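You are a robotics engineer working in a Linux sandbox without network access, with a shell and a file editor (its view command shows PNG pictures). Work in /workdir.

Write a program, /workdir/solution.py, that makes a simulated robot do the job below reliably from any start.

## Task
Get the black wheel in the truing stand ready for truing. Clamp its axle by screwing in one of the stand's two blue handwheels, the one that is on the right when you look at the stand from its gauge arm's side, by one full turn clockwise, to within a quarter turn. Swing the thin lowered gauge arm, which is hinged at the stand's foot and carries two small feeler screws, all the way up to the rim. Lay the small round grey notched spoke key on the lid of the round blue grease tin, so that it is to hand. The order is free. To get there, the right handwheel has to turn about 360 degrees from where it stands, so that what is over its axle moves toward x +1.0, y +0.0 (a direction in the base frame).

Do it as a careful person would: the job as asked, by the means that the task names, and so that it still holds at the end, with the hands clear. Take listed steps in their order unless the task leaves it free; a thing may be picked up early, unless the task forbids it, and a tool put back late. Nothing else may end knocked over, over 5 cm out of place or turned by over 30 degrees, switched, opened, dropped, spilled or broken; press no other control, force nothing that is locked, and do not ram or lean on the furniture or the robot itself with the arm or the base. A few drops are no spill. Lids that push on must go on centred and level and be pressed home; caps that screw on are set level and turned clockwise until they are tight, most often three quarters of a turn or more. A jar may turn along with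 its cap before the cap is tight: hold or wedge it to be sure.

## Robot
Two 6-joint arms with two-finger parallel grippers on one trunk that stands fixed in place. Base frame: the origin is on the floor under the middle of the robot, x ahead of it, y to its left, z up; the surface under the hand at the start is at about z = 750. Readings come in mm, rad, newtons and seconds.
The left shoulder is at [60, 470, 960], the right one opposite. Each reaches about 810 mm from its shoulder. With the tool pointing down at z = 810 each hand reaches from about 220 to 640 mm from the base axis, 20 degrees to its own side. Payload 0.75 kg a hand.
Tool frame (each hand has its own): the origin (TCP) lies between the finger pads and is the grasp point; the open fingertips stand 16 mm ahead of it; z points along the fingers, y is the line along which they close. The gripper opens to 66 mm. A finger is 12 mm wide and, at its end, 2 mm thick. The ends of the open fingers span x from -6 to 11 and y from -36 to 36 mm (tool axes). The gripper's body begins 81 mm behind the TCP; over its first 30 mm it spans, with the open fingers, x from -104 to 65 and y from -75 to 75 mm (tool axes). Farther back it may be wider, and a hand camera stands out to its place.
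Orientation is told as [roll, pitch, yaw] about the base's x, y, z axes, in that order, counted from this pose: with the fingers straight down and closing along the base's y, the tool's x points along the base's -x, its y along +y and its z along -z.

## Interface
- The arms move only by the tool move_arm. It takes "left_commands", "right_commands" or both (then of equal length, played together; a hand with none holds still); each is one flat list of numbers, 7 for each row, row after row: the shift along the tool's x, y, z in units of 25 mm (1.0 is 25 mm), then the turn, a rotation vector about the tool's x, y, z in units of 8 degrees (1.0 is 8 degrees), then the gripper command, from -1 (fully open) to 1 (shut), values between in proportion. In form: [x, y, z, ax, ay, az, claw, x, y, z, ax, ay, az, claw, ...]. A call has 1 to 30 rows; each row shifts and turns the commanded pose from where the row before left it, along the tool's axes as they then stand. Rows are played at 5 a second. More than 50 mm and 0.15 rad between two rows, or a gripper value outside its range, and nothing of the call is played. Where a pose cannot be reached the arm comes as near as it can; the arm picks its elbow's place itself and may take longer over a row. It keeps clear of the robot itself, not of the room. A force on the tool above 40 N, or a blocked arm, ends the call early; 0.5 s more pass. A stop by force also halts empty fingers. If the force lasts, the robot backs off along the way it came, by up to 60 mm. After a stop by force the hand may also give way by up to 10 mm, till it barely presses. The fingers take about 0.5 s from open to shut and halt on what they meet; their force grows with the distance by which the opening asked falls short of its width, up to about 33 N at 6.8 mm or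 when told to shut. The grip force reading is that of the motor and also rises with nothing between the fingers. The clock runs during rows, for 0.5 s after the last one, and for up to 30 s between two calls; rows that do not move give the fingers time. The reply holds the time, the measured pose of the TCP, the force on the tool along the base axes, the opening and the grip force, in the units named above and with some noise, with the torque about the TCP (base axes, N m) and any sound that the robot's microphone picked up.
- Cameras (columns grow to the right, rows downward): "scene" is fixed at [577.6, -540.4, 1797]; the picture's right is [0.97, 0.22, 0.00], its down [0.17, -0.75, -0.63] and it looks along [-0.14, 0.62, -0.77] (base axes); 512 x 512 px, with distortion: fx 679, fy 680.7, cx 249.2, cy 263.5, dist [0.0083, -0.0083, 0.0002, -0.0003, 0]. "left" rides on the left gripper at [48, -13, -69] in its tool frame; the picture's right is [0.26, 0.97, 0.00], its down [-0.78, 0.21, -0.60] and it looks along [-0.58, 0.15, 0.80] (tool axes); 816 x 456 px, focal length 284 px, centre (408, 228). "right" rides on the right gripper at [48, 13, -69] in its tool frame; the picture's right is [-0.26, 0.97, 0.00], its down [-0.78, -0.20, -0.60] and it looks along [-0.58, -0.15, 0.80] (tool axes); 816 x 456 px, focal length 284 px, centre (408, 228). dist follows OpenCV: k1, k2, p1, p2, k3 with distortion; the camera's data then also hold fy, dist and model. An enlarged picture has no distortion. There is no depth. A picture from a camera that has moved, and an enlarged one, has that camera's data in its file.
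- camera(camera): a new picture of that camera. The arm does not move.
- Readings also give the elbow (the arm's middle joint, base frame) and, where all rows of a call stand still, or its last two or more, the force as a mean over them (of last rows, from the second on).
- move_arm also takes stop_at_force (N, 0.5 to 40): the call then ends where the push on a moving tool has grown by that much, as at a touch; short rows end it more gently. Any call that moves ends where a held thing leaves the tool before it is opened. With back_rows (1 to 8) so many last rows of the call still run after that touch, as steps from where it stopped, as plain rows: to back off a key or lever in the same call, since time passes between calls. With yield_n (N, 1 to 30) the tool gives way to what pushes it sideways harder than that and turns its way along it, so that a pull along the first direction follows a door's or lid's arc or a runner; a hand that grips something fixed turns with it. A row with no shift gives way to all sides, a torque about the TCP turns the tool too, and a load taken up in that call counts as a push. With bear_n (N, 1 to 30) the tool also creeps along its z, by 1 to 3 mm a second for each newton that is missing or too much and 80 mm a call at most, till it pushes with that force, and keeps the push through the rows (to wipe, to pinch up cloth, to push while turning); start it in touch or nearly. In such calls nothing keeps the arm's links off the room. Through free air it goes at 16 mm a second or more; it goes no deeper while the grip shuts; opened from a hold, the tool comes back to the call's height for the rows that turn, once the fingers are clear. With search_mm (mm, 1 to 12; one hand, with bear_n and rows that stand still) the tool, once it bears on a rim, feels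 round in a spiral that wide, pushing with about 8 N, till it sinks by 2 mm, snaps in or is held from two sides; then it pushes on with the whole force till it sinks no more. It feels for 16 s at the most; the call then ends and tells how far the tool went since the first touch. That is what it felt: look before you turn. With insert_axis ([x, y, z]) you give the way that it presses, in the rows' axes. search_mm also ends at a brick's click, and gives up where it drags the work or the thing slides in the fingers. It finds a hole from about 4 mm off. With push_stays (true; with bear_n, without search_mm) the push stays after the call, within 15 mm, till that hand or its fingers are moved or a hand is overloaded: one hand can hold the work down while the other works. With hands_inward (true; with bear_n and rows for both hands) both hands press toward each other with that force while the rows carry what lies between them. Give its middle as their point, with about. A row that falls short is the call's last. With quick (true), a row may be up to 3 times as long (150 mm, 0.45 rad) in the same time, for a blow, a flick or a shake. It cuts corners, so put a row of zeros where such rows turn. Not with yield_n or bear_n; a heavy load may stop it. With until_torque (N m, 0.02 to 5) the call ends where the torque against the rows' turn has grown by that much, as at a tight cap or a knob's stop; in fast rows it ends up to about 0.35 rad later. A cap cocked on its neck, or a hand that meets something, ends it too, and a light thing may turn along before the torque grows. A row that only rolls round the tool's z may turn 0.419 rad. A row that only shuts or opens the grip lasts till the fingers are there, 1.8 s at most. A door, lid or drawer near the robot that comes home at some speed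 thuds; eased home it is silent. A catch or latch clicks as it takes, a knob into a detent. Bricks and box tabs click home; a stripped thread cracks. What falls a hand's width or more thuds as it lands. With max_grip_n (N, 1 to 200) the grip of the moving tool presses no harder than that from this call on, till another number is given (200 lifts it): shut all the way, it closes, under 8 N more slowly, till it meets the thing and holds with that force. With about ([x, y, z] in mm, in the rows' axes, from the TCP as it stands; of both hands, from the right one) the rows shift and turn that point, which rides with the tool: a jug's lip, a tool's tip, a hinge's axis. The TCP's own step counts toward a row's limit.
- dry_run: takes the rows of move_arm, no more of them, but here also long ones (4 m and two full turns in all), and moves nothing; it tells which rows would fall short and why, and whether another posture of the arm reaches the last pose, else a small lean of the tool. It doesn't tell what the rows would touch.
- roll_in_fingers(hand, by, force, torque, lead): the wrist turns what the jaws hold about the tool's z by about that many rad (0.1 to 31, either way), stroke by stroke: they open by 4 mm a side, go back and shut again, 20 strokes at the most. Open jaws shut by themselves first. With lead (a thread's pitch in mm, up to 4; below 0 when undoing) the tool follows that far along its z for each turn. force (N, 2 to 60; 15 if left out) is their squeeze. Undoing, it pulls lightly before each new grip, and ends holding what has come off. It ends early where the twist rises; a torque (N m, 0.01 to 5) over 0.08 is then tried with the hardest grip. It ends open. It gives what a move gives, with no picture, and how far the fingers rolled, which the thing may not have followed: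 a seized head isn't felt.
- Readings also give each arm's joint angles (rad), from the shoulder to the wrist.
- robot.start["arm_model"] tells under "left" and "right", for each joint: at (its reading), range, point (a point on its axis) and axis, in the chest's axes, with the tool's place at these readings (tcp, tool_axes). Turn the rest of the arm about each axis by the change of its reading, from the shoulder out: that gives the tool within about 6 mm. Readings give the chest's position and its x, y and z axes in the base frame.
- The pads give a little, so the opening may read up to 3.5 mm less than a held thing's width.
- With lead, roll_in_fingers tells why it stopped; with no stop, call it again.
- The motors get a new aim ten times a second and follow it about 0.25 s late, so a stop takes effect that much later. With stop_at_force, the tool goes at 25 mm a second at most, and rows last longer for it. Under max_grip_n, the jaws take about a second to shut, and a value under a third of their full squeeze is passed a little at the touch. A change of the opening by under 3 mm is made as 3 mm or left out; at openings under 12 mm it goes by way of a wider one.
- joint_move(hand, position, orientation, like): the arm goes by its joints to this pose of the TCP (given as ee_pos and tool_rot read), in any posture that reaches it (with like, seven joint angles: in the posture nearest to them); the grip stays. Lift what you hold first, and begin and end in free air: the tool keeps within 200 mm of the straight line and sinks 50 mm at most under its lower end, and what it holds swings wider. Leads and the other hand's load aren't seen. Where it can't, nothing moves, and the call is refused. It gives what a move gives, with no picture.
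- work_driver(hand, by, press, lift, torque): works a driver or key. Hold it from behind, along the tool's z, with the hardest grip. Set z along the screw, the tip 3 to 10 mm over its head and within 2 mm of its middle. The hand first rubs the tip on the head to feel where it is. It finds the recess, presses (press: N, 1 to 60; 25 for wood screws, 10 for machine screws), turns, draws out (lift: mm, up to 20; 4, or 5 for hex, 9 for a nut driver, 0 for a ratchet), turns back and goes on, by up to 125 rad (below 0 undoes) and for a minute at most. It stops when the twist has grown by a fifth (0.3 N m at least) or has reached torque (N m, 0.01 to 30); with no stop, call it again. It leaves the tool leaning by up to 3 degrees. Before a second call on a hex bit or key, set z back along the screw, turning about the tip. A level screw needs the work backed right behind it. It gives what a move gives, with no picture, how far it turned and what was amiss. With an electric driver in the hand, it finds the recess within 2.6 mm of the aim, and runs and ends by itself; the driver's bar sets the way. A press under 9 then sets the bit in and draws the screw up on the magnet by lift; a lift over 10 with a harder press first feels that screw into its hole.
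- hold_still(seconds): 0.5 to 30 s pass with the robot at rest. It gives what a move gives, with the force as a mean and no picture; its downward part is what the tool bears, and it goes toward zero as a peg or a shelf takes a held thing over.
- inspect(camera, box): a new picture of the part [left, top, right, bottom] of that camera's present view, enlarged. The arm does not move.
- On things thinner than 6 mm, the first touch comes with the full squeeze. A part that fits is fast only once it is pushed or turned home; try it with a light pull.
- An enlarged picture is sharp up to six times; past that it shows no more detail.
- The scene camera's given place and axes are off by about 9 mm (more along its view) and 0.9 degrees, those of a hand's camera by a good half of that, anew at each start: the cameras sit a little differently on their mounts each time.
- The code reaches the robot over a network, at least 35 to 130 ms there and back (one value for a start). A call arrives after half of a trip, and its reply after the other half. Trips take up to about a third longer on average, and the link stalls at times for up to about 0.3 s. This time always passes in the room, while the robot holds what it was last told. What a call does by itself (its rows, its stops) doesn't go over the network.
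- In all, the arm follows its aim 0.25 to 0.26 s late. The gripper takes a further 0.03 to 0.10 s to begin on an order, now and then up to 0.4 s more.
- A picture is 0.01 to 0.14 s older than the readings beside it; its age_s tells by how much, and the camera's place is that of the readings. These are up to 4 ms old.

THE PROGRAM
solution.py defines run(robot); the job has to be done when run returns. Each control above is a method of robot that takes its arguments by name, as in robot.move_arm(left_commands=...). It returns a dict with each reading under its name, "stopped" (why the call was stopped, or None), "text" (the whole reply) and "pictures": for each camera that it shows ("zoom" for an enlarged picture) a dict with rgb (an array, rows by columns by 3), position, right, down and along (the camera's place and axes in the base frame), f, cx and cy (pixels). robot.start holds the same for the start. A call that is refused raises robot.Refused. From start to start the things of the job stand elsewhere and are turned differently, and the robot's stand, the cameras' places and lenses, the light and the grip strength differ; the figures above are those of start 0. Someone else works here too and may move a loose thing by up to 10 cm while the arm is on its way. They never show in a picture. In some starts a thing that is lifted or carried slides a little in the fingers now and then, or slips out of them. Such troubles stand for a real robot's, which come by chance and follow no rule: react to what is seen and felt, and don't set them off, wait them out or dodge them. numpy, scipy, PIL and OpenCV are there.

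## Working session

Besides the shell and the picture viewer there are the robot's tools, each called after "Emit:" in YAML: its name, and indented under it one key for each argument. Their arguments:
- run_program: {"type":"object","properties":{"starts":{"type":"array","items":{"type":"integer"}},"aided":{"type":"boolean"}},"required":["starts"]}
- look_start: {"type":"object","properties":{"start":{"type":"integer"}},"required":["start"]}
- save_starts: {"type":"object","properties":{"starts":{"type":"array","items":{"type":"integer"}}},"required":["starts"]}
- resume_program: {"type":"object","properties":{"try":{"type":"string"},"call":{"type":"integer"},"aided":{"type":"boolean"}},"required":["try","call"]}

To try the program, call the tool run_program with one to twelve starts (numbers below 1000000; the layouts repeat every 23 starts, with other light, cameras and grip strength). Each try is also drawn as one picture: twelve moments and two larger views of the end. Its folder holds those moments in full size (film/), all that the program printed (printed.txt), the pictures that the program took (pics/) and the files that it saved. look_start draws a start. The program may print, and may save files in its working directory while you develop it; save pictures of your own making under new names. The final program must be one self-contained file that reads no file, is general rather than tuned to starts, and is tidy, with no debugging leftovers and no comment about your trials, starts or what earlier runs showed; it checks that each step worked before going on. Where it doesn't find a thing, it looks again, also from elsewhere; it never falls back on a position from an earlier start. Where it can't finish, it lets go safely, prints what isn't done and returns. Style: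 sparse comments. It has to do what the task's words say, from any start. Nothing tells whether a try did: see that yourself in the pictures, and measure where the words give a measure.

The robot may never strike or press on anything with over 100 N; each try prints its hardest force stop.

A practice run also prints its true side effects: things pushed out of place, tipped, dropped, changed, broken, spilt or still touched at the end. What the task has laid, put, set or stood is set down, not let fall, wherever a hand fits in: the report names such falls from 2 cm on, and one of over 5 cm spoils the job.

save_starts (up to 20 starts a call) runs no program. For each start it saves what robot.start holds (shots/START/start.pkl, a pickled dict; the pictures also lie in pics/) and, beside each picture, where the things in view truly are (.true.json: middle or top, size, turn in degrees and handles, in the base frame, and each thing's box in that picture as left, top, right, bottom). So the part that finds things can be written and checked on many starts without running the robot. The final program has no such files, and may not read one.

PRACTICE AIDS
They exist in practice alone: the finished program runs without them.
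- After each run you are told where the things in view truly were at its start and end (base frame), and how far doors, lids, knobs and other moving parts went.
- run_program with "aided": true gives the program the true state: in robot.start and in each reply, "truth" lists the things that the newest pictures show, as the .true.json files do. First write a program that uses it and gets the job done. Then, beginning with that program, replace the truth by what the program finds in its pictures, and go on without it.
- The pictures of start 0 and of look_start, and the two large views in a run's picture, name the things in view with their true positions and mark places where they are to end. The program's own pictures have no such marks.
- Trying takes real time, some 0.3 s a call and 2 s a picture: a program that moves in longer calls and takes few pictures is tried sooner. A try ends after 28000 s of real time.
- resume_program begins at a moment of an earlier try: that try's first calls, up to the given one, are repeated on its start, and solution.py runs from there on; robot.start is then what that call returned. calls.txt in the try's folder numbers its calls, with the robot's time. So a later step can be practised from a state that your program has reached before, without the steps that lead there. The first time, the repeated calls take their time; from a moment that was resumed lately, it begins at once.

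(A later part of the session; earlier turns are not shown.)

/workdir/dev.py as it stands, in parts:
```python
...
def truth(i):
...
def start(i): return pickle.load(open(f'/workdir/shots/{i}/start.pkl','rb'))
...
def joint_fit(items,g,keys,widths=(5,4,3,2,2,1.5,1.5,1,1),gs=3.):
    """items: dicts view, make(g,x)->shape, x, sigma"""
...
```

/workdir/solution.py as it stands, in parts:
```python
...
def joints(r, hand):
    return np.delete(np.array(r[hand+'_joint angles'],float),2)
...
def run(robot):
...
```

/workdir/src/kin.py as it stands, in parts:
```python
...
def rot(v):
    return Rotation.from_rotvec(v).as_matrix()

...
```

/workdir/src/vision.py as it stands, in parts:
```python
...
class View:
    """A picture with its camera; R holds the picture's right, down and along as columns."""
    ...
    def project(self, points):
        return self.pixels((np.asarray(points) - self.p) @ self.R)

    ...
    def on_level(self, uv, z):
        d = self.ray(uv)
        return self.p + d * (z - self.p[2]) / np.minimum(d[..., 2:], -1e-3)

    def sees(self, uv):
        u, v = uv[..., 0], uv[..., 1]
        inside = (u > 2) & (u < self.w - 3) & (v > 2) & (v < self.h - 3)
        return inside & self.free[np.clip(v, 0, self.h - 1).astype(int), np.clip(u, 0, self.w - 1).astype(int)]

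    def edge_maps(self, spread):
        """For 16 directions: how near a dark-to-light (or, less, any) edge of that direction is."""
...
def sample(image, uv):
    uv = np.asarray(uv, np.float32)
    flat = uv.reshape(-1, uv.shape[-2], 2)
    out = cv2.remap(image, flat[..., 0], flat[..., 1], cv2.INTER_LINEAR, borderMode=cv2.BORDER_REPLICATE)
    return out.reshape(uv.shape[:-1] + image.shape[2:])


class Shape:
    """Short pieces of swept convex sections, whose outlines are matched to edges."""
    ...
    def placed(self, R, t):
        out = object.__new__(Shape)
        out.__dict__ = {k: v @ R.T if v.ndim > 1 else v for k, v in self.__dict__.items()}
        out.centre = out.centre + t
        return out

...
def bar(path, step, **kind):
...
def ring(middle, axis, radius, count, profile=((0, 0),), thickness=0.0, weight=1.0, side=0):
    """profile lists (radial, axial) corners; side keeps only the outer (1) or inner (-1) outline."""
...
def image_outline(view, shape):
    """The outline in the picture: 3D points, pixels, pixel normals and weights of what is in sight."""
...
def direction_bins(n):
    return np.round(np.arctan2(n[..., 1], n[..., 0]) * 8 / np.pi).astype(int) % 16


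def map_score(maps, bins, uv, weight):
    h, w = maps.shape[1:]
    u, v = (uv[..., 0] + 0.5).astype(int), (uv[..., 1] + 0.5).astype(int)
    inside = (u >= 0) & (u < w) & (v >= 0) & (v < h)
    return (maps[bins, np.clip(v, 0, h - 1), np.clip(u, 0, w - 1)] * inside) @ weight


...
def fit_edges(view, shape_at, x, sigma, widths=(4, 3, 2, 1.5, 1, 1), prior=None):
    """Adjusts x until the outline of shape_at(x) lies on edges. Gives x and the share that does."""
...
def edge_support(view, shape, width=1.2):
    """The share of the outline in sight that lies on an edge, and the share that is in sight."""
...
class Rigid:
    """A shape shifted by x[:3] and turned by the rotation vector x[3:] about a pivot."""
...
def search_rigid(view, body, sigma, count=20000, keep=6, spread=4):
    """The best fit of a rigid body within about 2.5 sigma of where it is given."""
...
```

View /workdir/pics/m.png

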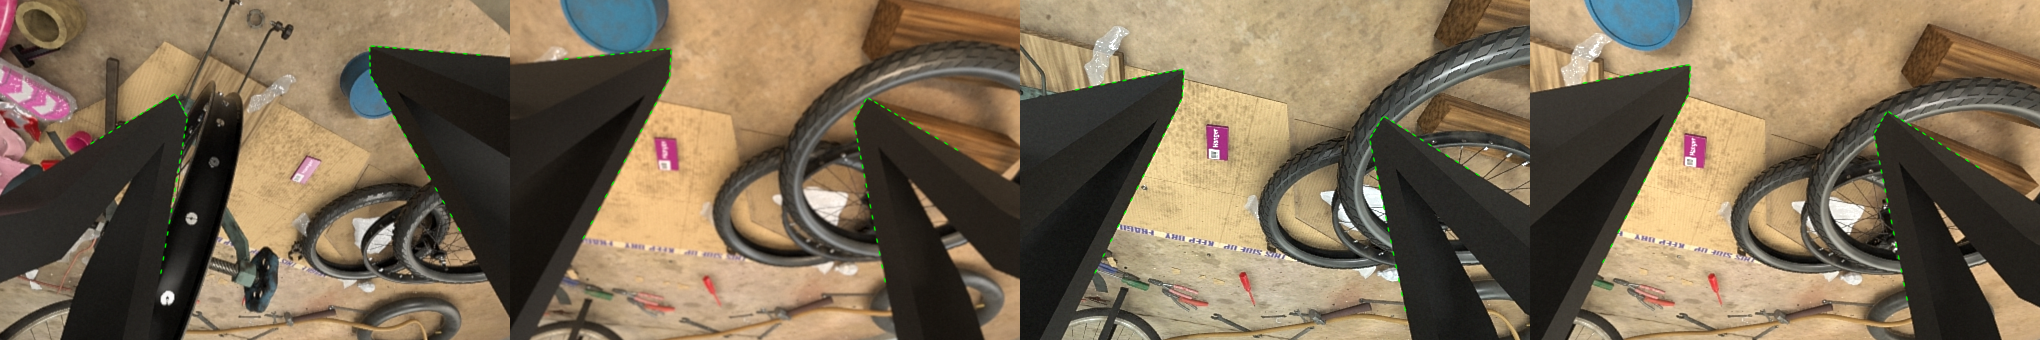

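```bash
cd /workdir; cat >> t3.py <<'E'
for rep in range(3):
    m=np.array([i['x'][:3] for i in items]).mean(0); print('mean',m)
    for k in ('x1','x2','xa','xb'): g[k]+=m[0]
    for i in items: i['x'][0]-=m[0]
    g=joint_fit(items,g,list(g),widths=(2,1.5,1,1),gs=10)
X=np.array([i['x'] for i in items]); print(X.mean(0),X.std(0),np.degrees(X[:,3:].std(0)))
print([round(float(edge_support(i['view'],i['make'](g,i['x']))[0]),2) for i in items])
E
python3 t3.py | tail -12 | cut -c1-420
```

```text
23 right [0.75 2.44 7.58] [-0.32  0.11 -0.33] 0.79
{'x1': (9.6, 0.84), 'x2': (-0.7, 0.84), 'xa': (15.1, 0.86), 'ya': (14.8, 0.59), 'xb': (-18.3, 0.88), 'yb': (4.7, 0.16), 'y1': (0.1, 0.09)}
48 [-1.35  0.28 -1.21  0.   -0.    0.  ] [4.58 3.34 6.   0.   0.   0.  ] [0.16 0.1  0.22]
[np.float64(0.89), np.float64(0.96), np.float64(0.89), np.float64(0.95), np.float64(0.81), np.float64(0.88), np.float64(0.87), np.float64(0.95), np.float64(0.88), np.float64(0.9), np.float64(0.9), np.float64(0.88), np.float64(0.89), np.float64(0.94), np.float64(0.89), np.float64(0.93), np.float64(0.92), np.float64(0.95), np.float64(0.85), np.float64(0.89), np.float64(0.93), np.float64(0.94), np.float64(0.83), np.floa
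mean [-1.35  0.28 -1.21]
{'x1': (8.2, 1.0), 'x2': (-2.1, 0.99), 'xa': (13.8, 1.01), 'ya': (14.8, 0.6), 'xb': (-19.6, 1.04), 'yb': (4.7, 0.17), 'y1': (0.1, 0.09)}
mean [ 0.    0.27 -1.21]
{'x1': (8.2, 1.0), 'x2': (-2.1, 0.99), 'xa': (13.8, 1.01), 'ya': (14.8, 0.6), 'xb': (-19.6, 1.04), 'yb': (4.7, 0.17), 'y1': (0.1, 0.09)}
mean [ 0.    0.27 -1.21]
{'x1': (8.2, 1.0), 'x2': (-2.1, 0.99), 'xa': (13.8, 1.01), 'ya': (14.8, 0.6), 'xb': (-19.6, 1.04), 'yb': (4.7, 0.17), 'y1': (0.1, 0.09)}
[ 0.    0.27 -1.21  0.   -0.    0.  ] [4.58 3.33 6.   0.   0.   0.  ] [0.16 0.11 0.22]
[0.83, 0.83, 0.89, 0.89, 0.86, 0.81, 0.91, 0.88, 0.9, 0.96, 0.89, 0.88, 0.96, 0.87, 0.93, 0.89, 0.85, 0.9, 0.88, 0.94, 0.92, 0.85, 0.89, 0.86, 0.92, 0.87, 0.87, 0.85, 0.9, 0.96, 0.92, 0.94, 0.89, 0.87, 0.95, 0.94, 0.93, 0.89, 0.9, 0.95, 0.93, 0.95, 0.94, 0.96, 0.93, 0.95, 0.95, 0.94]
```

```bash
cd /workdir
cat > src/model.py <<'E'
from vision import *

EX, EY, EZ = np.eye(3)
TABLE = 750.0
TIN_RADIUS, TIN_HEIGHT, LID_DEPTH = 60.0, 72.0, 4.0
KEY_RADIUS, KEY_BORE, KEY_HEIGHT = 17.5, 11.0, 7.0

# The stand's axes start at the wheel's middle: x away from the gauge arm, y along the axle to the left.
AXLE_HEIGHT, LEAN = 348.4, 0.048
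RIM_RADIUS = 209.0
RIGHT_WHEEL, LEFT_WHEEL = -139.6 * EY, 153.7 * EY
WHEEL_RADIUS, LOBES = 34.1, 7
HINGE = np.array([-18.0, 17, -260])
SWING = np.radians(30.2)
RODS = {"right": np.array([[-18, -25, -260], [-86, -28, -282], [-241, -34, -224], [-261, -33.5, -186]]),
        "left": np.array([[-18, 59, -260], [-85, 54, -282], [-241, 34, -224], [-261, 33.5, -186]])}
FEELERS = np.array([[-261, -48.5, -186], [-261, 48.5, -186]])


def stand_axes(yaw):
    return rot(yaw * EZ) @ rot(LEAN * EX)


def swung(points, lift):
    return (points - HINGE) @ rot(lift * EY).T + HINGE


def rim_shape():
    profile = [(r, side * h) for r, h in ((0, 14.5), (-8, 14.5), (-12.7, 9.4)) for side in (1, -1)]
    return ring(np.zeros(3), EY, RIM_RADIUS, 72, profile)


def gauge_shape(lift):
    shape = bar(swung(RODS["left"], lift), 12, radius=2.2) + bar(swung(RODS["right"], lift), 12, radius=2.2)
    for knob in swung(FEELERS, lift):
        shape += ring(knob, EY, 10, 10, [(0, 3.6), (0, -3.6)], side=1)
    return shape


def frame_shape():
    wheels = [ring(at, EY, WHEEL_RADIUS, 28, thickness=6.3, side=1) for at in (RIGHT_WHEEL, LEFT_WHEEL)]
    return rim_shape() + wheels[0] + wheels[1]


def stand_shape(lift):
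    return frame_shape() + gauge_shape(lift)


def handwheel_shape(phase):
    """The right handwheel as seen from outside, its lobes at the given angle from the stand's x."""
    def rim(angle):
        radius = WHEEL_RADIUS + 1.7 * np.cos(LOBES * (angle - phase))
        return radius[:, None] * (np.outer(np.cos(angle), EX) + np.outer(np.sin(angle), EZ))

    angle = np.arange(56) * 2 * np.pi / 56
    shape = Shape(RIGHT_WHEEL + rim(angle), rim(angle + 0.01) - rim(angle), radius=6.3, outward=rim(angle))
    for a in phase + np.arange(LOBES) * 2 * np.pi / LOBES:
        shape += ring(RIGHT_WHEEL + [21.6 * np.cos(a), -3, 21.6 * np.sin(a)], EY, 7.1, 8, side=-1)
    return shape


def tin_shape(foot):
    top = foot + TIN_HEIGHT * EZ
    body = ring(top, EZ, TIN_RADIUS, 48, [(0, 0), (0, -TIN_HEIGHT)], side=1)
    return body + ring(top, EZ, TIN_RADIUS, 40, side=1, weight=0.6) + ring(top, EZ, 54, 40, side=-1, weight=0.6)


def key_shape(foot):
    wall = KEY_RADIUS - KEY_BORE
    top = foot + KEY_HEIGHT * EZ
    body = ring(top, EZ, KEY_RADIUS, 36, [(0, 0), (0, -KEY_HEIGHT), (-wall, 0), (-wall, -KEY_HEIGHT)])
    return body + ring(top, EZ, KEY_RADIUS, 24, side=1, weight=0.6) + ring(top, EZ, KEY_BORE, 24, side=-1, weight=0.6)


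def finger_corners(width, side):
    corners = np.array([[13.8, 14.8, -14], [8.2, 0, 16], [-2.1, 0, 16], [-19.6, 4.7, -34]])
    return (corners + width / 2 * EY) * [1, side, 1]


def finger_shape(width):
    parts = []
    for side in (1, -1):
        corners = finger_corners(width, side)
        for i, outward in enumerate(([1, 0, 0.3], [0, 0, 1], [-1, -side, 0])):
            parts.append(bar(corners[i:i + 2], 3, outward=np.array(outward, float)))
    return sum(parts[1:], parts[0])
E
cat > src/detect.py <<'E'
from model import *


def local_maxima(score, size, count):
    peaks = np.argwhere((score >= cv2.dilate(score, np.ones((size, size)))) & (score > 0))
    return peaks[np.argsort(-score[tuple(peaks.T)])[:count]]


def find_stand(view, lift=0.0):
    """The stand's middle and yaw, and how well its outline is borne out."""
    maps = view.edge_maps(4)
    shape = stand_shape(lift)
    height = TABLE + AXLE_HEIGHT
    cell = np.array([[x, y, 0] for x in np.arange(-66, 67, 12) for y in np.arange(-66, 67, 12)], np.float32)
    found = []
    for yaw in np.radians(np.arange(-90, 91, 6)):
        turned = shape.placed(stand_axes(yaw), np.zeros(3))
        for middle in [np.array([x, y, height]) for x in np.arange(320, 900, 144) for y in np.arange(-720, 721, 144)]:
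            points, uv, n, weight = (a[::3] for a in image_outline(view, turned.placed(np.eye(3), middle)))
            if view.sees(uv).sum() < 30:
                continue
            scores = map_score(maps, direction_bins(n), view.project(points + cell[:, None]), weight / weight.sum())
            found.append((scores.max(), middle + cell[scores.argmax()], yaw))
    found.sort(key=lambda f: -f[0])
    fits = []
    for _, middle, yaw in found[:10]:
        body = Rigid(shape.placed(stand_axes(yaw), middle), middle)
        x, support = fit_edges(view, body, np.zeros(6), [20, 20, 15, 0.012, 0.012, 0.06], (5, 5, 4, 3, 3, 2, 2, 1, 1))
        fits.append((support * edge_support(view, body(x))[1] ** 0.5, middle + x[:3], yaw + x[5]))
    if not fits:
        return None, 0.0, 0.0
    support, middle, yaw = max(fits, key=lambda f: f[0])
    return np.array([middle[0], middle[1], height]), yaw, support


def level_grid(z, low, high, step):
    x, y = np.meshgrid(np.arange(low[0], high[0], step), np.arange(low[1], high[1], step), indexing="ij")
    return np.dstack([x, y, np.full(x.shape, z)])


def from_above(view, image, grid):
    """The image laid onto a level grid, and where it is in sight."""
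    uv = view.project(grid)
    return sample(image, uv), view.sees(uv) & ((grid - view.p) @ view.R[:, 2] > 30)


def band_mean(image, seen, inner, outer, step, sector=None):
    r = int(outer / step) + 1
    x, y = np.mgrid[-r:r + 1, -r:r + 1] * step
    kernel = np.clip((outer - np.hypot(x, y)) / step + 0.5, 0, 1) * np.clip((np.hypot(x, y) - inner) / step + 0.5, 0, 1)
    if sector is not None:
        kernel = kernel * (np.cos(np.arctan2(y, x) - sector) > 0.8)
    kernel = (kernel / kernel.sum()).astype(np.float32)
    share = cv2.filter2D(seen.astype(np.float32), -1, kernel, borderType=cv2.BORDER_CONSTANT)
    return cv2.filter2D(image * seen, -1, kernel, borderType=cv2.BORDER_CONSTANT) / np.maximum(share, 0.05), share


def tin_blue(rgb):
    r, g, b = (cv2.GaussianBlur(rgb, (0, 0), 0.8).astype(np.float32) + 6).transpose(2, 0, 1)
    cyan = np.clip(((g - r) / (b - r + 1e-3) - 0.25) / 0.15, 0, 1)
    return np.clip(((b - r) / (b + r) - 0.06) / 0.08, 0, 1) * cyan


def tin_candidates(view, low, high):
    """Places where a blue patch of the tin's size stands, the likeliest first."""
    blue = tin_blue(view.rgb)
    grid = level_grid(TABLE + TIN_HEIGHT, low - 140, high + 140, 4.0)
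    lid, seen = from_above(view, blue, grid)
    foot, foot_seen = from_above(view, blue, grid - TIN_HEIGHT * EZ)
    top, share = band_mean(lid, seen, -9, 55, 4.0)
    bottom = band_mean(foot, foot_seen, -9, 55, 4.0)[0]
    around = band_mean(lid, seen, 110, 135, 4.0)[0]
    score = (top + bottom) / 2 * np.clip(share * 2, 0, 1) - around - 0.35
    return [grid[i, j] - TIN_HEIGHT * EZ for i, j in local_maxima(score, 25, 3)]


def key_candidates(view, level, low, high, count=5):
    """Places where a ring of the key's size stands out from the level it would lie on."""
    step = 1.5
    grid = level_grid(level + KEY_HEIGHT * 0.6, low - 30, high + 30, step)
    rgb = np.log(view.rgb.astype(np.float32) + 10)
    flat, seen = from_above(view, rgb, grid)
    ground = cv2.medianBlur(np.clip(flat * 45, 0, 255).astype(np.uint8), 51).astype(np.float32) / 45
    change = flat - ground
    shade = change.mean(2)
    odd = np.abs(shade) + 3 * np.abs(change[..., 0] - change[..., 2])
    odd = np.minimum(odd, 0.8).astype(np.float32)
    arcs = np.sort([band_mean(odd, seen, 11.5, 17, step, a)[0] for a in np.arange(8) * np.pi / 4], 0)
    ring_mean, share = band_mean(odd, seen, 11.5, 17, step)
    hole, outside = band_mean(odd, seen, -9, 6, step)[0], band_mean(odd, seen, 22, 30, step)[0]
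    score = ((ring_mean + arcs[1]) / 2 - 0.5 * hole - outside) * (share > 0.8)
    return [(grid[i, j] * [1, 1, 0] + level * EZ, score[i, j]) for i, j in local_maxima(score, 21, count)]
E
cat > t4.py <<'E'
from dev import *
from detect import *
import time
lo,hi=np.array([150.,-550]),np.array([700.,550])
for i in range(int(sys.argv[1]),int(sys.argv[2])):
    s=start(i);T=truth(i);v=View(s['pictures']['scene']);t=time.time()
    c,yaw,sc=find_stand(v); t=time.time()-t
    tc=tin_candidates(v,lo,hi); kc=key_candidates(v,750,lo,hi,8)
    rank=[k for k,(p,_) in enumerate(kc) if np.linalg.norm((p-T['key'])[:2])<50]
    print(i,(c-T['c'])[:2].round(),round(np.degrees(yaw-T['yaw']),1),round(sc,2),'%.0fs'%t,'tin',[(p-T['tin'])[:2].round() for p in tc],'key',rank,[round(float(s),2) for _,s in kc[:4]])
E
python3 t4.py 0 20 > o1.txt & python3 t4.py 20 40 > o2.txt; wait; cat o1.txt o2.txt | sed 's/array//g'
```

```text
0 [-7. 10.] 0.1 0.69 3s tin [([-12.,   4.])] key [0] [0.23, 0.12, 0.11, 0.08]
1 [ 9. -6.] 0.3 0.79 3s tin [([  5., -13.])] key [0] [0.36, 0.1, 0.08, 0.07]
2 [-15.  -4.] -0.2 0.75 3s tin [([-16.,  -6.])] key [0] [0.34, 0.14, 0.1, 0.06]
3 [-5. -7.] -0.3 0.79 3s tin [([ -8., -10.])] key [0] [0.38, 0.06, 0.05, 0.05]
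4 [ 2. 11.] -0.7 0.77 3s tin [([ 4., 13.])] key [0] [0.37, 0.16, 0.08, 0.08]
5 [-7. -9.] -0.1 0.75 3s tin [([-57., -23.])] key [0] [0.14, 0.06, 0.05, 0.04]
6 [8. 8.] -0.8 0.66 3s tin [([ 1., 13.])] key [0] [0.16, 0.07, 0.05, 0.05]
7 [11. -6.] -0.0 0.74 3s tin [([ 12., -14.])] key [0] [0.34, 0.15, 0.13, 0.13]
8 [ -4. -10.] -1.1 0.77 3s tin [([ -3., -12.])] key [0] [0.28, 0.1, 0.07, 0.06]
9 [-9.  4.] -0.4 0.75 3s tin [([-19.,  -5.])] key [0] [0.4, 0.09, 0.08, 0.06]
10 [14. -2.] -0.2 0.77 3s tin [([ 16., -14.])] key [] [0.07, 0.07, 0.05, 0.05]
11 [-10.  14.] -0.9 0.79 3s tin [([-4., 19.])] key [0] [0.22, 0.1, 0.1, 0.08]
12 [ 0. -6.] -0.5 0.72 3s tin [([ 12., -30.])] key [0] [0.27, 0.09, 0.08, 0.07]
13 [-0. 10.] 0.4 0.76 3s tin [([-1.,  8.])] key [0] [0.32, 0.08, 0.07, 0.06]
14 [ 5. -8.] -0.2 0.73 3s tin [([-2., 18.])] key [0] [0.26, 0.16, 0.1, 0.08]
15 [-6.  0.] -0.8 0.82 3s tin [([-4., 17.])] key [0] [0.42, 0.07, 0.05, 0.05]
16 [  1. -19.] -0.5 0.66 3s tin [([ 13., -18.])] key [] [0.13, 0.09, 0.08, 0.08]
17 [-6. 27.] 1.0 0.77 3s tin [([ 3., 17.])] key [0] [0.41, 0.06, 0.04, 0.04]
18 [ 4. 11.] -0.7 0.74 3s tin [([10., 10.])] key [0] [0.22, 0.11, 0.04, 0.03]
19 [-4. -8.] -0.5 0.72 3s tin [([-11., -13.])] key [0] [0.33, 0.11, 0.08, 0.08]
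20 [-3.  0.] -0.4 0.68 3s tin [([-2.,  5.])] key [0] [0.22, 0.07, 0.06, 0.04]
21 [2. 7.] -0.9 0.72 3s tin [([-4., 37.])] key [0, 3] [0.33, 0.1, 0.1, 0.09]
22 [ 9. -8.] -0.5 0.7 3s tin [([17.,  2.])] key [0] [0.29, 0.09, 0.09, 0.08]
23 [ -8. -12.] -0.7 0.75 3s tin [([  4., -12.])] key [0] [0.23, 0.08, 0.07, 0.06]
24 [19.  0.] -0.9 0.73 3s tin [([21., 15.])] key [0] [0.37, 0.11, 0.09, 0.09]
25 [-0. -4.] -0.2 0.72 3s tin [([12., -6.])] key [0] [0.3, 0.15, 0.11, 0.08]
26 [15. 23.] -0.4 0.78 3s tin [([20., 26.])] key [0] [0.29, 0.1, 0.08, 0.07]
27 [-10.  -6.] 0.5 0.75 3s tin [([-24.,  -7.])] key [0, 5] [0.24, 0.09, 0.08, 0.06]
28 [-17. -24.] 0.9 0.67 3s tin [([-25., -27.])] key [0] [0.31, 0.09, 0.03, 0.01]
29 [11.  5.] 0.3 0.74 3s tin [([13.,  5.])] key [0] [0.29, 0.14, 0.11, 0.07]
30 [-17. -13.] -0.8 0.77 3s tin [([-16., -18.])] key [0] [0.33, 0.12, 0.1, 0.06]
31 [17.  7.] 1.3 0.74 3s tin [([9., 0.])] key [0] [0.2, 0.09, 0.07, 0.03]
32 [-8. -6.] -0.7 0.71 3s tin [([13., -1.])] key [0] [0.24, 0.18, 0.17, 0.08]
33 [-9. -7.] -0.9 0.8 3s tin [([-4., -6.])] key [1] [0.22, 0.17, 0.08, 0.07]
34 [-1. -7.] 0.3 0.6 3s tin [([  4., -13.])] key [1] [0.08, 0.08, 0.05, 0.05]
35 [ 8. -1.] -0.7 0.78 3s tin [([12.,  2.])] key [0] [0.28, 0.12, 0.11, 0.1]
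36 [ -9. -16.] 0.1 0.67 3s tin [([-13., -16.])] key [] [0.12, 0.12, 0.1, 0.08]
37 [ 1. 10.] -0.4 0.78 3s tin [([-2.,  6.])] key [0] [0.14, 0.14, 0.11, 0.11]
38 [10.  8.] -0.4 0.74 3s tin [([4., 5.])] key [0] [0.3, 0.08, 0.05, 0.04]
39 [ 13. -19.] -0.2 0.8 3s tin [([  9., -26.])] key [0] [0.36, 0.07, 0.05, 0.05]
```

```bash
cd /workdir
python3 - <<'E'
from dev import *
from vision import *
cams=pickle.load(open('ba_cams.pkl','rb'))
v=View(start(0)['pictures']['scene']); v.p=v.p+cams[0][:3]; v.R=rot(cams[0][3:])@v.R
for z in (833,): print(z,v.on_level(np.array([(186,121),(14,93),(172,139),(100,300)]),z))
print('tyre',v.on_level(np.array([(370,143),(270,80)]),880))
v=View(start(13)['pictures']['scene']); v.p=v.p+cams[13][:3]; v.R=rot(cams[13][3:])@v.R
print(v.on_level(np.array([(259,160),(405,144)]),833))
v=View(start(17)['pictures']['scene']); v.p=v.p+cams[17][:3]; v.R=rot(cams[17][3:])@v.R
print('roll',v.on_level(np.array([(250,290)]),750)-truth(17)['c'],v.on_level(np.array([(250,270)]),810)-truth(17)['c'])
E
```

```text
833 [[ 176.75  593.98  833.  ]
 [-238.97  598.25  833.  ]
 [ 164.33  528.17  833.  ]
 [ 167.95   83.68  833.  ]]
tyre [[585.27 558.51 880.  ]
 [340.18 721.7  880.  ]]
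[[ 174.36 -616.8   833.  ]
 [-295.26 -565.23  833.  ]]
roll [[ -56.23 -265.59 -348.4 ]] [[ -44.4  -274.71 -288.4 ]]
```

```bash
cd /workdir; cat > src/kin.py <<'E'
import numpy as np
from scipy.spatial.transform import Rotation

EX, EY, EZ = np.eye(3)
DOWN = np.diag([-1.0, 1.0, -1.0])
SIDE = {"left": -1.0, "right": 1.0}
LIMITS = np.array([[-2.95, 2.95], [-1.75, 1.2], [0.1, 3.0], [-2.95, 2.95], [-1.8, 2.15], [-2.95, 2.95]])
UPPER_ARM, FOREARM, HAND = np.array([60.0, 0, 300]), 300.0, 200.0


def norm(v):
    return np.linalg.norm(v, axis=-1)


def unit(v):
    v = np.asarray(v, float)
    return v / norm(v)[..., None]


def rot(v):
    return Rotation.from_rotvec(v).as_matrix()


def rotvec(R):
    return Rotation.from_matrix(R).as_rotvec()


def turn(axis, angle):
    return rot(np.multiply.outer(angle, axis))


def axes(z, y):
    z = unit(z)
    y = unit(y - z * np.dot(y, z))
    return np.column_stack([np.cross(y, z), y, z])


def heading(azimuth, dip):
    """Tool axes with the fingers dipping so far below level, and closing along a level line."""
    return turn(EZ, azimuth) @ turn(EY, np.pi / 2 + dip)


def shoulder(hand):
    return np.array([60.0, -470.0 * SIDE[hand], 960.0])


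def links(hand, q):
    """Axes of the upper arm, elbow, wrist, TCP and tool axes, for one or many postures."""
    q, s = np.asarray(q).T, SIDE[hand]
    upper = turn(EZ, s * q[0]) @ turn(EY, q[1])
    fore = upper @ turn(EY, q[2])
    R = fore @ turn(EZ, s * q[3]) @ turn(EY, q[4]) @ turn(EZ, s * q[5])
    elbow = shoulder(hand) + upper @ UPPER_ARM
    wrist = elbow + FOREARM * fore[..., 2]
    return upper, elbow, wrist, wrist + HAND * R[..., 2], R


def tool_pose(hand, q):
    return links(hand, q)[3:]


def postures(hand, p, R, spare=0.0):
    """Elbow-up postures for a pose; spare (0 to 1) keeps them off the limits of joints and reach."""
    s, length, offset = SIDE[hand], norm(UPPER_ARM), np.arctan2(UPPER_ARM[0], UPPER_ARM[2])
    d = p - HAND * R[:, 2] - shoulder(hand)
    reach = norm(d)
    if not 80 < reach < length + FOREARM - 3 - 22 * spare or norm(d[:2]) < 110 * spare:
        return []
    azimuth = np.arctan2(d[1], d[0])
    lift = np.arccos((length ** 2 + reach ** 2 - FOREARM ** 2) / (2 * length * reach))
    lean = np.arctan2(norm(d[:2]), d[2]) - lift - offset
    bend = np.pi + offset - np.arccos((length ** 2 + FOREARM ** 2 - reach ** 2) / (2 * length * FOREARM))
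    M = (turn(EZ, azimuth) @ turn(EY, lean + bend)).T @ R
    out = []
    for f in (1, -1):
        q = np.array([s * azimuth, lean, bend, s * np.arctan2(f * M[1, 2], f * M[0, 2]),
                      f * np.arccos(np.clip(M[2, 2], -1, 1)), s * np.arctan2(f * M[2, 1], -f * M[2, 0])])
        room = spare * np.array([0.1, 0.1, 0.1, 0.35, 0.15, 0.35])
        if (q > LIMITS[:, 0] + room).all() and (q < LIMITS[:, 1] - room).all():
            out.append(q)
    return out


def posture_runs(hand, poses, spare=1.0):
    """The ways to follow these poses smoothly, away from the wrist's singular posture."""
    runs = [[q] for q in postures(hand, *poses[0], spare)]
    for pose in poses[1:]:
        if not runs:
            break
        options = postures(hand, *pose, spare)
        runs = [run + [q] for run in runs for q in options if q[4] * run[-1][4] > 0 and np.abs(q - run[-1]).max() < 0.9]
    return [np.array(run) for run in runs if min(abs(q[4]) for q in run) > 0.35 * spare]
E
sed -i '/^EX, EY, EZ = np.eye(3)$/d' src/model.py
cat > src/room.py <<'E'
from model import *

BODY_BALLS = np.array([[0, 0, -168, 40], [0, 0, -132, 40], [-55, 0, -110, 27], [-82, 0, -103, 27], [50, 0, -86, 26]]
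                      + [[x, y, -97, 23] for x in (-12, 12) for y in (-56, -19, 19, 56)], float)
FINGER_BALLS = np.array([[3, 1, 11, 6], [2, 4, 0, 9], [1, 8, -16, 13], [0, 14, -38, 19], [0, 18, -64, 23]], float)


def arm_balls(hand, q, width):
    """Centres and radii of balls that cover the arm: 9 for the links, then the hand, the fingers last."""
    upper, elbow, wrist, tcp, R = links(hand, np.atleast_2d(q))
    fingers = [(FINGER_BALLS + [0, width / 2, 0, 0]) * [1, side, 1, 1] for side in (1, -1)]
    tool = np.vstack([BODY_BALLS, *fingers])
    centres = [shoulder(hand) + upper[:, :, 2] * s for s in (110, 200, 285)]
    centres += [elbow + (wrist - elbow) * s for s in np.linspace(0, 1, 6)]
    centres = np.concatenate([np.stack(centres, 1), tcp[:, None] + tool[:, :3] @ R.transpose(0, 2, 1)], 1)
    return centres, np.r_[np.full(9, 38.0), tool[:, 3]]


def beyond(*excess):
    e = np.stack(excess)
    return np.sqrt((np.maximum(e, 0) ** 2).sum(0)) + np.minimum(e.max(0), 0)


def from_segment(points, a, b):
    s = np.clip((points - a) @ (b - a) / np.dot(b - a, b - a), 0, 1)
    return norm(points - a - s[..., None] * (b - a))


class Room:
    """What is known of the bench, in the coordinates of the arms' readings."""

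    def __init__(self, middle, yaw):
        self.middle, self.axes = middle, stand_axes(yaw)
        self.yaw, self.lift, self.tin = yaw, 0.0, None
        self.arms = {}

    def place(self, local):
        return self.middle + local @ self.axes.T

    def distances(self, points, hand):
        local = (points - self.middle) @ self.axes
        u, v, w = np.moveaxis(local, -1, 0)
        x, y, z = np.moveaxis(points, -1, 0)
        r = np.hypot(u, w)
        rods = [swung(rod, self.lift) for rod in RODS.values()]
        parts = {
            "wheel": beyond(r - RIM_RADIUS, np.abs(v) - 15 - 20 * np.clip(1 - r / RIM_RADIUS, 0, 1)),
            "posts": beyond(np.abs(u) - 18, np.abs(v - 7) - 120, w - 18),
            "handwheel": beyond(r - 42, np.abs(v - RIGHT_WHEEL[1]) - 10),
            "other handwheel": beyond(r - 42, np.abs(v - LEFT_WHEEL[1]) - 15),
            "rods": np.min([from_segment(local, a, b) for rod in rods for a, b in zip(rod, rod[1:])], 0) - 3,
            "feelers": from_segment(local, *swung(FEELERS, self.lift)) - 11,
            "board": beyond(-u - 128, z - TABLE - 28),
            "clutter": beyond(-u - 100, z - TABLE - 80),
            "table": z - TABLE,
            "trunk": beyond(x - 175, z - 835),
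            "mounts": beyond(np.hypot(x - 60, np.abs(y) - 470) - 75, z - 990),
            "mast": np.hypot(x + 150, y) - 110,
        }
        if self.tin is not None:
            parts["tin"] = beyond(norm(points[..., :2] - self.tin[:2]) - TIN_RADIUS, z - self.tin[2] - TIN_HEIGHT)
        for other, q in self.arms.items():
            if other != hand:
                _, elbow, wrist, tcp, R = links(other, q)
                bones = [(shoulder(other), elbow, 50), (elbow, wrist, 45), (tcp - 110 * R[:, 2], tcp - 70 * R[:, 2], 100)]
                parts["other arm"] = np.min([from_segment(points, a, b) - size for a, b, size in bones], 0)
        return parts

    def clearance(self, hand, q, width=66.0, touching=(), without=()):
        """The least gap (mm) for each posture; the fingers may touch the parts named."""
        centres, radii = arm_balls(hand, q, width)
        parts = self.distances(centres, hand)
        parts["mounts"][:, :3] = np.inf
        parts["itself"] = from_segment_each(centres, shoulder(hand), centres[:, 2]) - 20
        parts["itself"][:, :9] = np.inf
        for name in touching:
            if name in parts:
                parts[name][:, -2 * len(FINGER_BALLS):] = np.inf
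        return np.min([(gap - radii).min(1) for name, gap in parts.items() if name not in without], 0)

    def route(self, hand, start, goal, width, margin=55.0):
        """Postures to pass through, joined by straight joint moves; None if no clear way is found."""
        ends = np.minimum(self.clearance(hand, [start, goal], width), margin)
        end_balls = arm_balls(hand, [start, goal], width)[0]
        weights = np.array([1, 1, 0.8, 0.35, 0.4, 0.25])

        def rate(vias, steps=12):
            knots = np.concatenate([np.tile(start, (len(vias), 1, 1)), vias, np.tile(goal, (len(vias), 1, 1))], 1)
            s = np.linspace(0, 1, steps, endpoint=False)[:, None]
            q = (knots[:, :-1, None] + s * np.diff(knots, axis=1)[:, :, None]).reshape(-1, 6)
            balls = arm_balls(hand, q, width)[0]
            wanted = np.min([end + 0.25 * norm(balls - b).mean(1) for end, b in zip(ends, end_balls)], 0)
            gap = self.clearance(hand, q, width).reshape(len(vias), -1)
            lack = np.maximum(np.minimum(wanted, margin).reshape(gap.shape) - gap, 0)
            length = norm(np.diff(knots, axis=1) * weights).sum(1)
            return length + 0.1 * lack.max(1) + 0.3 * lack.mean(1), lack.max(1), gap.min(1)

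        straight = start + np.outer([1 / 3, 2 / 3], goal - start)
        if rate(straight[None], 30)[1][0] < 8:
            return [goal]
        rng = np.random.default_rng(0)
        folded = straight * [1, 0, 0, 1, 1, 1] + [0, -0.8, 1.9, 0, 0, 0]
        best = None
        for vias in (straight, folded, (straight + folded) / 2):
            for spread in (0.5, 0.35, 0.25, 0.15, 0.1, 0.06):
                noise = rng.normal(size=(70, 2, 6)) + rng.normal(size=(70, 1, 6))
                trials = np.clip(vias + 0.6 * spread * noise / weights ** 0.5, LIMITS[:, 0] + 0.05, LIMITS[:, 1] - 0.05)
                trials[0] = vias
                vias = trials[rate(trials)[0].argmin()]
            cost, lack, gap = (a[0] for a in rate(vias[None], 40))
            if best is None or cost < best[0]:
                best = cost, gap, vias
            if lack < 8:
                break
        return [*best[2], goal] if best[1] > min(ends.min() - 6, 20) else None


def from_segment_each(points, a, ends):
    d = (ends - a)[:, None]
    s = np.clip(((points - a) * d).sum(-1) / (d * d).sum(-1), 0, 1)
    return norm(points - a - s[..., None] * d)
E
cat > src/arm.py <<'E'
from room import *
from detect import *

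OPEN = 66.0


class Trouble(Exception):
    pass


class Arm:
    """One arm. Poses are given with their true axes; tilt holds how the read axes differ from them."""

    def __init__(self, robot, hand, room):
        self.robot, self.hand, self.room = robot, hand, room
        self.take(robot.start)
        self.home = self.q
        self.aim = self.p, self.read_axes
        self.opening = OPEN
        self.tilt = np.eye(3)
        self.mount, self.calibrated = np.zeros(6), False

    def take(self, reply):
        def value(name):
            return np.array(reply[f"{self.hand}_{name}"], float)

        self.p, self.width, self.force = value("ee_pos"), float(value("width")), value("wrist_force")
        self.read_axes = Rotation.from_euler("xyz", value("tool_rot")).as_matrix() @ DOWN
        self.q = np.delete(value("joint angles"), 2)
        self.room.arms[self.hand] = self.q
        self.stopped = reply["stopped"]
        dev_reply(self, reply)  # DEV

    @property
    def R(self):
        return self.tilt @ self.read_axes

    def joint_move(self, q):
        p, R = tool_pose(self.hand, q)
        self.take(self.robot.joint_move(hand=self.hand, position=p.tolist(), like=np.insert(q, 2, 0).tolist(),
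                                        orientation=Rotation.from_matrix(R @ DOWN).as_euler("xyz").tolist()))
        self.aim = (self.p, self.read_axes) if self.stopped else (p, R)
        if self.stopped:
            raise Trouble(f"the {self.hand} arm was stopped on its way: {self.stopped}")

    def travel(self, goal):
        route = self.room.route(self.hand, self.q, goal, self.width)
        if route is None:
            raise Trouble(f"no clear way for the {self.hand} arm")
        if np.abs(goal - self.q).max() > 1.2:
            self.tilt = np.eye(3)
        dev_note("route", len(route), self.room.clearance(self.hand, [self.q] + route, self.width))  # DEV
        last = self.q
        for q in route:
            steps = int(np.abs((q - last) / [0.5, 0.45, 0.5, 1.0, 0.8, 1.6]).max()) + 1
            for step in np.linspace(last, q, steps + 1)[1:]:
                self.joint_move(step)
            last = q

    def travel_to(self, p, R, like=None):
        like = self.q if like is None else like
        for tilt in (self.tilt if np.abs(like - self.q).max() < 1.2 else np.eye(3), np.eye(3)):
            options = postures(self.hand, p, tilt.T @ R)
            if options:
                return self.travel(min(options, key=lambda q: norm(q - like)))
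        raise Trouble(f"a pose is out of the {self.hand} arm's reach")

    def play(self, poses, opening=None, **options):
        """Leads the aim through poses (in read axes), one row each."""
        self.opening = self.opening if opening is None else opening
        for first in range(0, len(poses), 30):
            rows = []
            for p, R in poses[first:first + 30]:
                p0, R0 = self.aim
                rows += [*R0.T @ (p - p0) / 25, *rotvec(R0.T @ R) / np.radians(8), 1 - 2 * self.opening / OPEN]
                self.aim = p, R
            reply = self.robot.move_arm(**{f"{self.hand}_commands": [float(x) for x in rows]}, **options)
            self.take(reply)
            if self.stopped or "out of reach" in reply["text"]:
                self.stopped = self.stopped or "out of reach"
                self.aim = self.p, self.read_axes
                return False
        return True

    def shift(self, by, twist=np.zeros(3), step=18.0, **options):
        p, R = self.aim
        n = int(max(norm(by) / step, norm(twist) / 0.09)) + 1
        return self.play([(p + by * s, rot(twist * s) @ R) for s in np.arange(1, n + 1) / n], **options)

    def line_to(self, p, R=None, within=3.0, step=18.0, tries=3):
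        """A straight move, corrected for the sag and friction of the joints."""
        for _ in range(tries):
            twist = np.zeros(3) if R is None else rotvec(self.tilt.T @ R @ self.read_axes.T)
            if norm(p - self.p) < within and norm(twist) < 0.03:
                break
            if not self.shift(p - self.p, twist, step):
                raise Trouble(f"the {self.hand} arm was stopped: {self.stopped}")

    def grip(self, opening, **options):
        self.play([self.aim] * 3, opening, **options)
        return self.width

    def tool_view(self, picture):
        """The hand's picture with its camera in tool axes, corrected for its mount."""
        view = View(picture)
        view.p, view.R = self.read_axes.T @ (view.p - self.p), self.read_axes.T @ view.R
        if not self.calibrated and self.width > 60:
            fingers = Rigid(finger_shape(self.width), view.p)
            x, support = search_rigid(view, fingers, [6, 6, 8, 0.005, 0.005, 0.005], count=8000, keep=3, spread=5)
            dev_note("mount", x[:3], support)  # DEV
            self.mount, self.calibrated = x, support > 0.8
        view.p, view.R = view.p - self.mount[:3], rot(self.mount[3:]).T @ view.R
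        covered = np.zeros((view.h, view.w), np.uint8)
        for side in (1, -1):
            a, t1, t2, b = view.project(finger_corners(self.width, side))
            a, b = t1 + 3000 * unit(a - t1), t2 + 3000 * unit(b - t2)
            cv2.fillPoly(covered, [np.array([a, t1, t2, b, a + b - t1]).astype(np.int32)], 1)
        size = 2 * int(view.f[0] / 70) + 1
        view.free = cv2.dilate(covered, np.ones((size, size))) == 0
        return view

    def look(self, box=None):
        if box is None:
            picture = self.robot.camera(camera=self.hand)["pictures"][self.hand]
        else:
            picture = self.robot.inspect(camera=self.hand, box=box)["pictures"]["zoom"]
        view = self.tool_view(picture)
        view.p, view.R = self.p + self.R @ view.p, self.R @ view.R
        return view

    def accept(self, view, x):
        """Takes a fit about the TCP as a correction of the hand's axes; gives the thing's shift."""
        back = rot(x[3:6]).T
        self.tilt = back @ self.tilt
        view.p, view.R = self.p + back @ (view.p - self.p), back @ view.R
        return x[:3]

    def release_and_go_home(self):
        self.travel(self.home)
E
cat > src/devlog.py <<'E'
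import pickle as _pickle, time as _time
np.set_printoptions(precision=1, suppress=True, linewidth=200)
_N = [0]
_OUT = open("dev.txt", "w")
def dev_note(*a):
    print(*[round(float(x), 2) if isinstance(x, (float, np.floating)) else x for x in a], file=_OUT, flush=True)
def dev_reply(arm, r):
    lag = arm.p - arm.aim[0] if hasattr(arm, "aim") else 0
    dev_note("   ", arm.hand[0], r["time_s"], arm.p, "lag", lag, "F", arm.force, "w", arm.width, r["stopped"] or "", [l for l in r["text"].split("\n") if ("sound" in l or "reach" in l or "heard" in l)] or "")
def dev_view(tag, view, shape=None, **extra):
    _N[0] += 1
    im = view.rgb.copy()
    if shape is not None:
        _, uv, n, w = image_outline(view, shape)
        for p, q, s in zip(uv, n, view.sees(uv)):
            if s:
                t = np.array([-q[1], q[0]]) * 1.5
                cv2.line(im, tuple(((p - t) * 16).astype(int)), tuple(((p + t) * 16).astype(int)), (0, 255, 0), 1, cv2.LINE_AA, 4)
    cv2.imwrite("v%02d_%s.jpg" % (_N[0], tag), im[..., ::-1])
    d = {k: v for k, v in view.__dict__.items() if k != "tone"}
    d["free"] = np.packbits(d["free"]); d["rgb"] = cv2.imencode(".png", d["rgb"])[1]
    _pickle.dump((d, extra), open("v%02d_%s.pkl" % (_N[0], tag), "wb"))
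    dev_note("view", _N[0], tag)
E
cat > build.py <<'E'
import sys,re
final='final' in sys.argv
mods=['kin','vision','model','detect','room']+([] if final else ['devlog'])+['arm']+[a for a in sys.argv[1:] if a!='final']
out=[]
for m in mods:
    s=open(f'/workdir/src/{m}.py').read()
    s=re.sub(r'^(from \w+ import \*|import cv2|import numpy as np|from scipy.spatial.transform import Rotation)\n','',s,flags=re.M)
    if final: s=re.sub(r'^.*# DEV\n','',s,flags=re.M)
    out.append(s.strip('\n'))
head=open('/workdir/src/head.txt').read()
open('/workdir/solution.py','w').write(head+'\n\n\n'.join(out)+'\n')
E
cat > src/head.txt <<'E'
"""Readies the wheel in the truing stand: gauge arm up, axle clamped, spoke key on the grease tin."""
import cv2
import numpy as np
from scipy.spatial.transform import Rotation

E
cat > t5.py <<'E'
from dev import *
from room import *
import time
def rooms():
    seen=set()
    for i in range(23):
        T=truth(i); k=tuple(T['c'].round())
        if k in seen: continue
        seen.add(k); r=Room(T['c'],T['yaw']); r.tin=T['tin']*[1,1,0]+750*EZ; s=start(i)
        r.arms={h:np.delete(s[h+'_joint angles'],2) for h in SIDE}
        yield i,r
if __name__=='__main__':
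  for i,r in rooms():
    print(i,r.middle.round(),'start clearance',[r.clearance(h,r.arms[h]) for h in SIDE])
    r.lift=SWING
    for flip in (0,1):
      for skew in (0,15):
        ok=[]
        for phi in range(-70,121,10):
            a=np.radians(phi); z=np.array([np.cos(a),0,-np.sin(a)])
            R=r.axes@axes(z+np.tan(np.radians(skew))*EY,EY*(1-2*flip))
            p=r.place(RIGHT_WHEEL-31*z)
            runs=posture_runs('right',[(p-d*R[:,2],R) for d in (70,35,0)])
            c=max([r.clearance('right',q,44,touching=['handwheel','posts']).min() for q in runs],default=None)
            ok.append('  .' if c is None else '%3d'%c)
        print('   ',flip,'%2d'%skew,''.join(ok))
E
python3 t5.py
```

```text
0 [ 656.    7. 1098.] start clearance [array([190.89]), array([190.81])]
    0  0   .  .  . 21  6  2 10 37 37 37 37  .  .  .  .  .  .  .  .  .
    0 15   .  .  . 35 45 44 47 57 57 57 57 57  .  .  .  .  .  .  .  .
    1  0   .  .  . 14  6  2 10 37 37 37 37  .  .  .  .  .  .  .  .  .
    1 15   .  .  .  .  .  . 47 57 57 57 57 57  .  .  .  .  .  .  .  .
1 [ 606.   57. 1098.] start clearance [array([190.81]), array([190.81])]
    0  0   .  .  . 21  6  2 10 37 37 37 37  .  .  .  .  .  .  .  .  .
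    0 15   .  .  . 35 45 44 47 57 57 57 57 57  .  .  .  .  .  .  .  .
    1  0   .  .  . 14  6  2 10 37 37 37 37  .  .  .  .  .  .  .  .  .
    1 15   .  .  .  .  . 44 47 57 57 57 57 57  .  .  .  .  .  .  .  .
3 [ 656.  -93. 1098.] start clearance [array([190.89]), array([190.81])]
    0  0   .  .  .  .  6  2 10 37 37 37 37 37  .  .  .  .  .  .  .  .
    0 15   .  .  .  . 45 44 47 57  .  . 57 57 57  .  .  .  .  .  .  .
    1  0   .  .  .  .  .  2 10 37 37 37 37 37  .  .  .  .  .  .  .  .
    1 15   .  .  .  .  .  .  .  .  .  .  .  .  .  .  .  .  .  .  .  .
5 [ 469. -459. 1098.] start clearance [array([190.89]), array([196.01])]
    0  0   .  .  .  .  .  . 10 37 37 37 37 37 37 37 37 37 37  .  .  .
    0 15   .  .  .  .  .  .  .  .  .  .  .  . 57 57 57 57 57  .  .  .
    1  0   .  .  .  .  .  2 10 37 37 37 37 37 37 37 37 37  .  .  .  .
    1 15   .  .  .  .  .  .  .  .  .  .  .  . 57  .  .  .  .  .  .  .
6 [ 656.  -43. 1098.] start clearance [array([190.81]), array([190.89])]
    0  0   .  .  . 21  6  2 10 37 37 37 37 37  .  .  .  .  .  .  .  .
    0 15   .  .  . 35 45 44 47 57  .  . 57 57  .  .  .  .  .  .  .  .
    1  0   .  .  .  .  6  2 10 37 37 37 37 37  .  .  .  .  .  .  .  .
    1 15   .  .  .  .  .  .  . 57  .  . 57  .  .  .  .  .  .  .  .  .
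7 [ 656.   57. 1098.] start clearance [array([190.89]), array([190.89])]
    0  0   .  .  . 21  6  2 10 37 37 37  .  .  .  .  .  .  .  .  .  .
    0 15   .  .  . 35 45 44 47 57 57 57 57  .  .  .  .  .  .  .  .  .
    1  0   .  .  . 14  6  2 10 37 37 37  .  .  .  .  .  .  .  .  .  .
    1 15   .  .  .  .  . 44 47 57 57 57 57  .  .  .  .  .  .  .  .  .
9 [ 606.  -43. 1098.] start clearance [array([190.81]), array([190.81])]
    0  0   .  .  .  .  6  2 10 37 37 37 37 37 37  .  .  .  .  .  .  .
    0 15   .  .  .  . 45 44 47 57 57  . 57 57 57  .  .  .  .  .  .  .
    1  0   .  .  .  .  6  2 10 37 37 37 37 37 37  .  .  .  .  .  .  .
    1 15   .  .  .  .  .  .  . 57 57  . 57 57  .  .  .  .  .  .  .  .
10 [ 706.  -43. 1098.] start clearance [array([190.89]), array([190.81])]
    0  0   .  .  . 21  6  2 10 37 37 37  .  .  .  .  .  .  .  .  .  .
    0 15   .  . 25 35 45 44 47 57  .  . 57  .  .  .  .  .  .  .  .  .
    1  0   .  .  .  .  6  2 10 37 37 37  .  .  .  .  .  .  .  .  .  .
    1 15   .  .  .  .  .  .  . 57  .  .  .  .  .  .  .  .  .  .  .  .
15 [ 505. -494. 1098.] start clearance [array([190.89]), array([83.11])]
    0  0   .  .  .  .  .  . 10 37 37 37 37 37 37 37 37 37  .  .  .  .
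    0 15   .  .  .  .  .  .  .  .  .  . 57 57 57 57 57 57 57  .  .  .
    1  0   .  .  .  .  .  2 10 37 37 37 37 37 37 37  .  .  .  .  .  .
    1 15   .  .  .  .  .  .  .  .  .  . 57 57  .  .  .  .  .  .  .  .
18 [ 505. -424. 1098.] start clearance [array([-27.71]), array([-27.56])]
    0  0   .  .  .  .  .  . 10 37 37 37 37 37 37 37 37 37  .  .  .  .
    0 15   .  .  .  .  .  . 42 57 57 57 57 57 57 57 57 57 57  .  .  .
    1  0   .  .  .  .  .  2 10 37 37 37 37 37 37 37 37 37  .  .  .  .
    1 15   .  .  .  .  . 29 42 57 57 57 57 57 57 57 57  .  .  .  .  .
```

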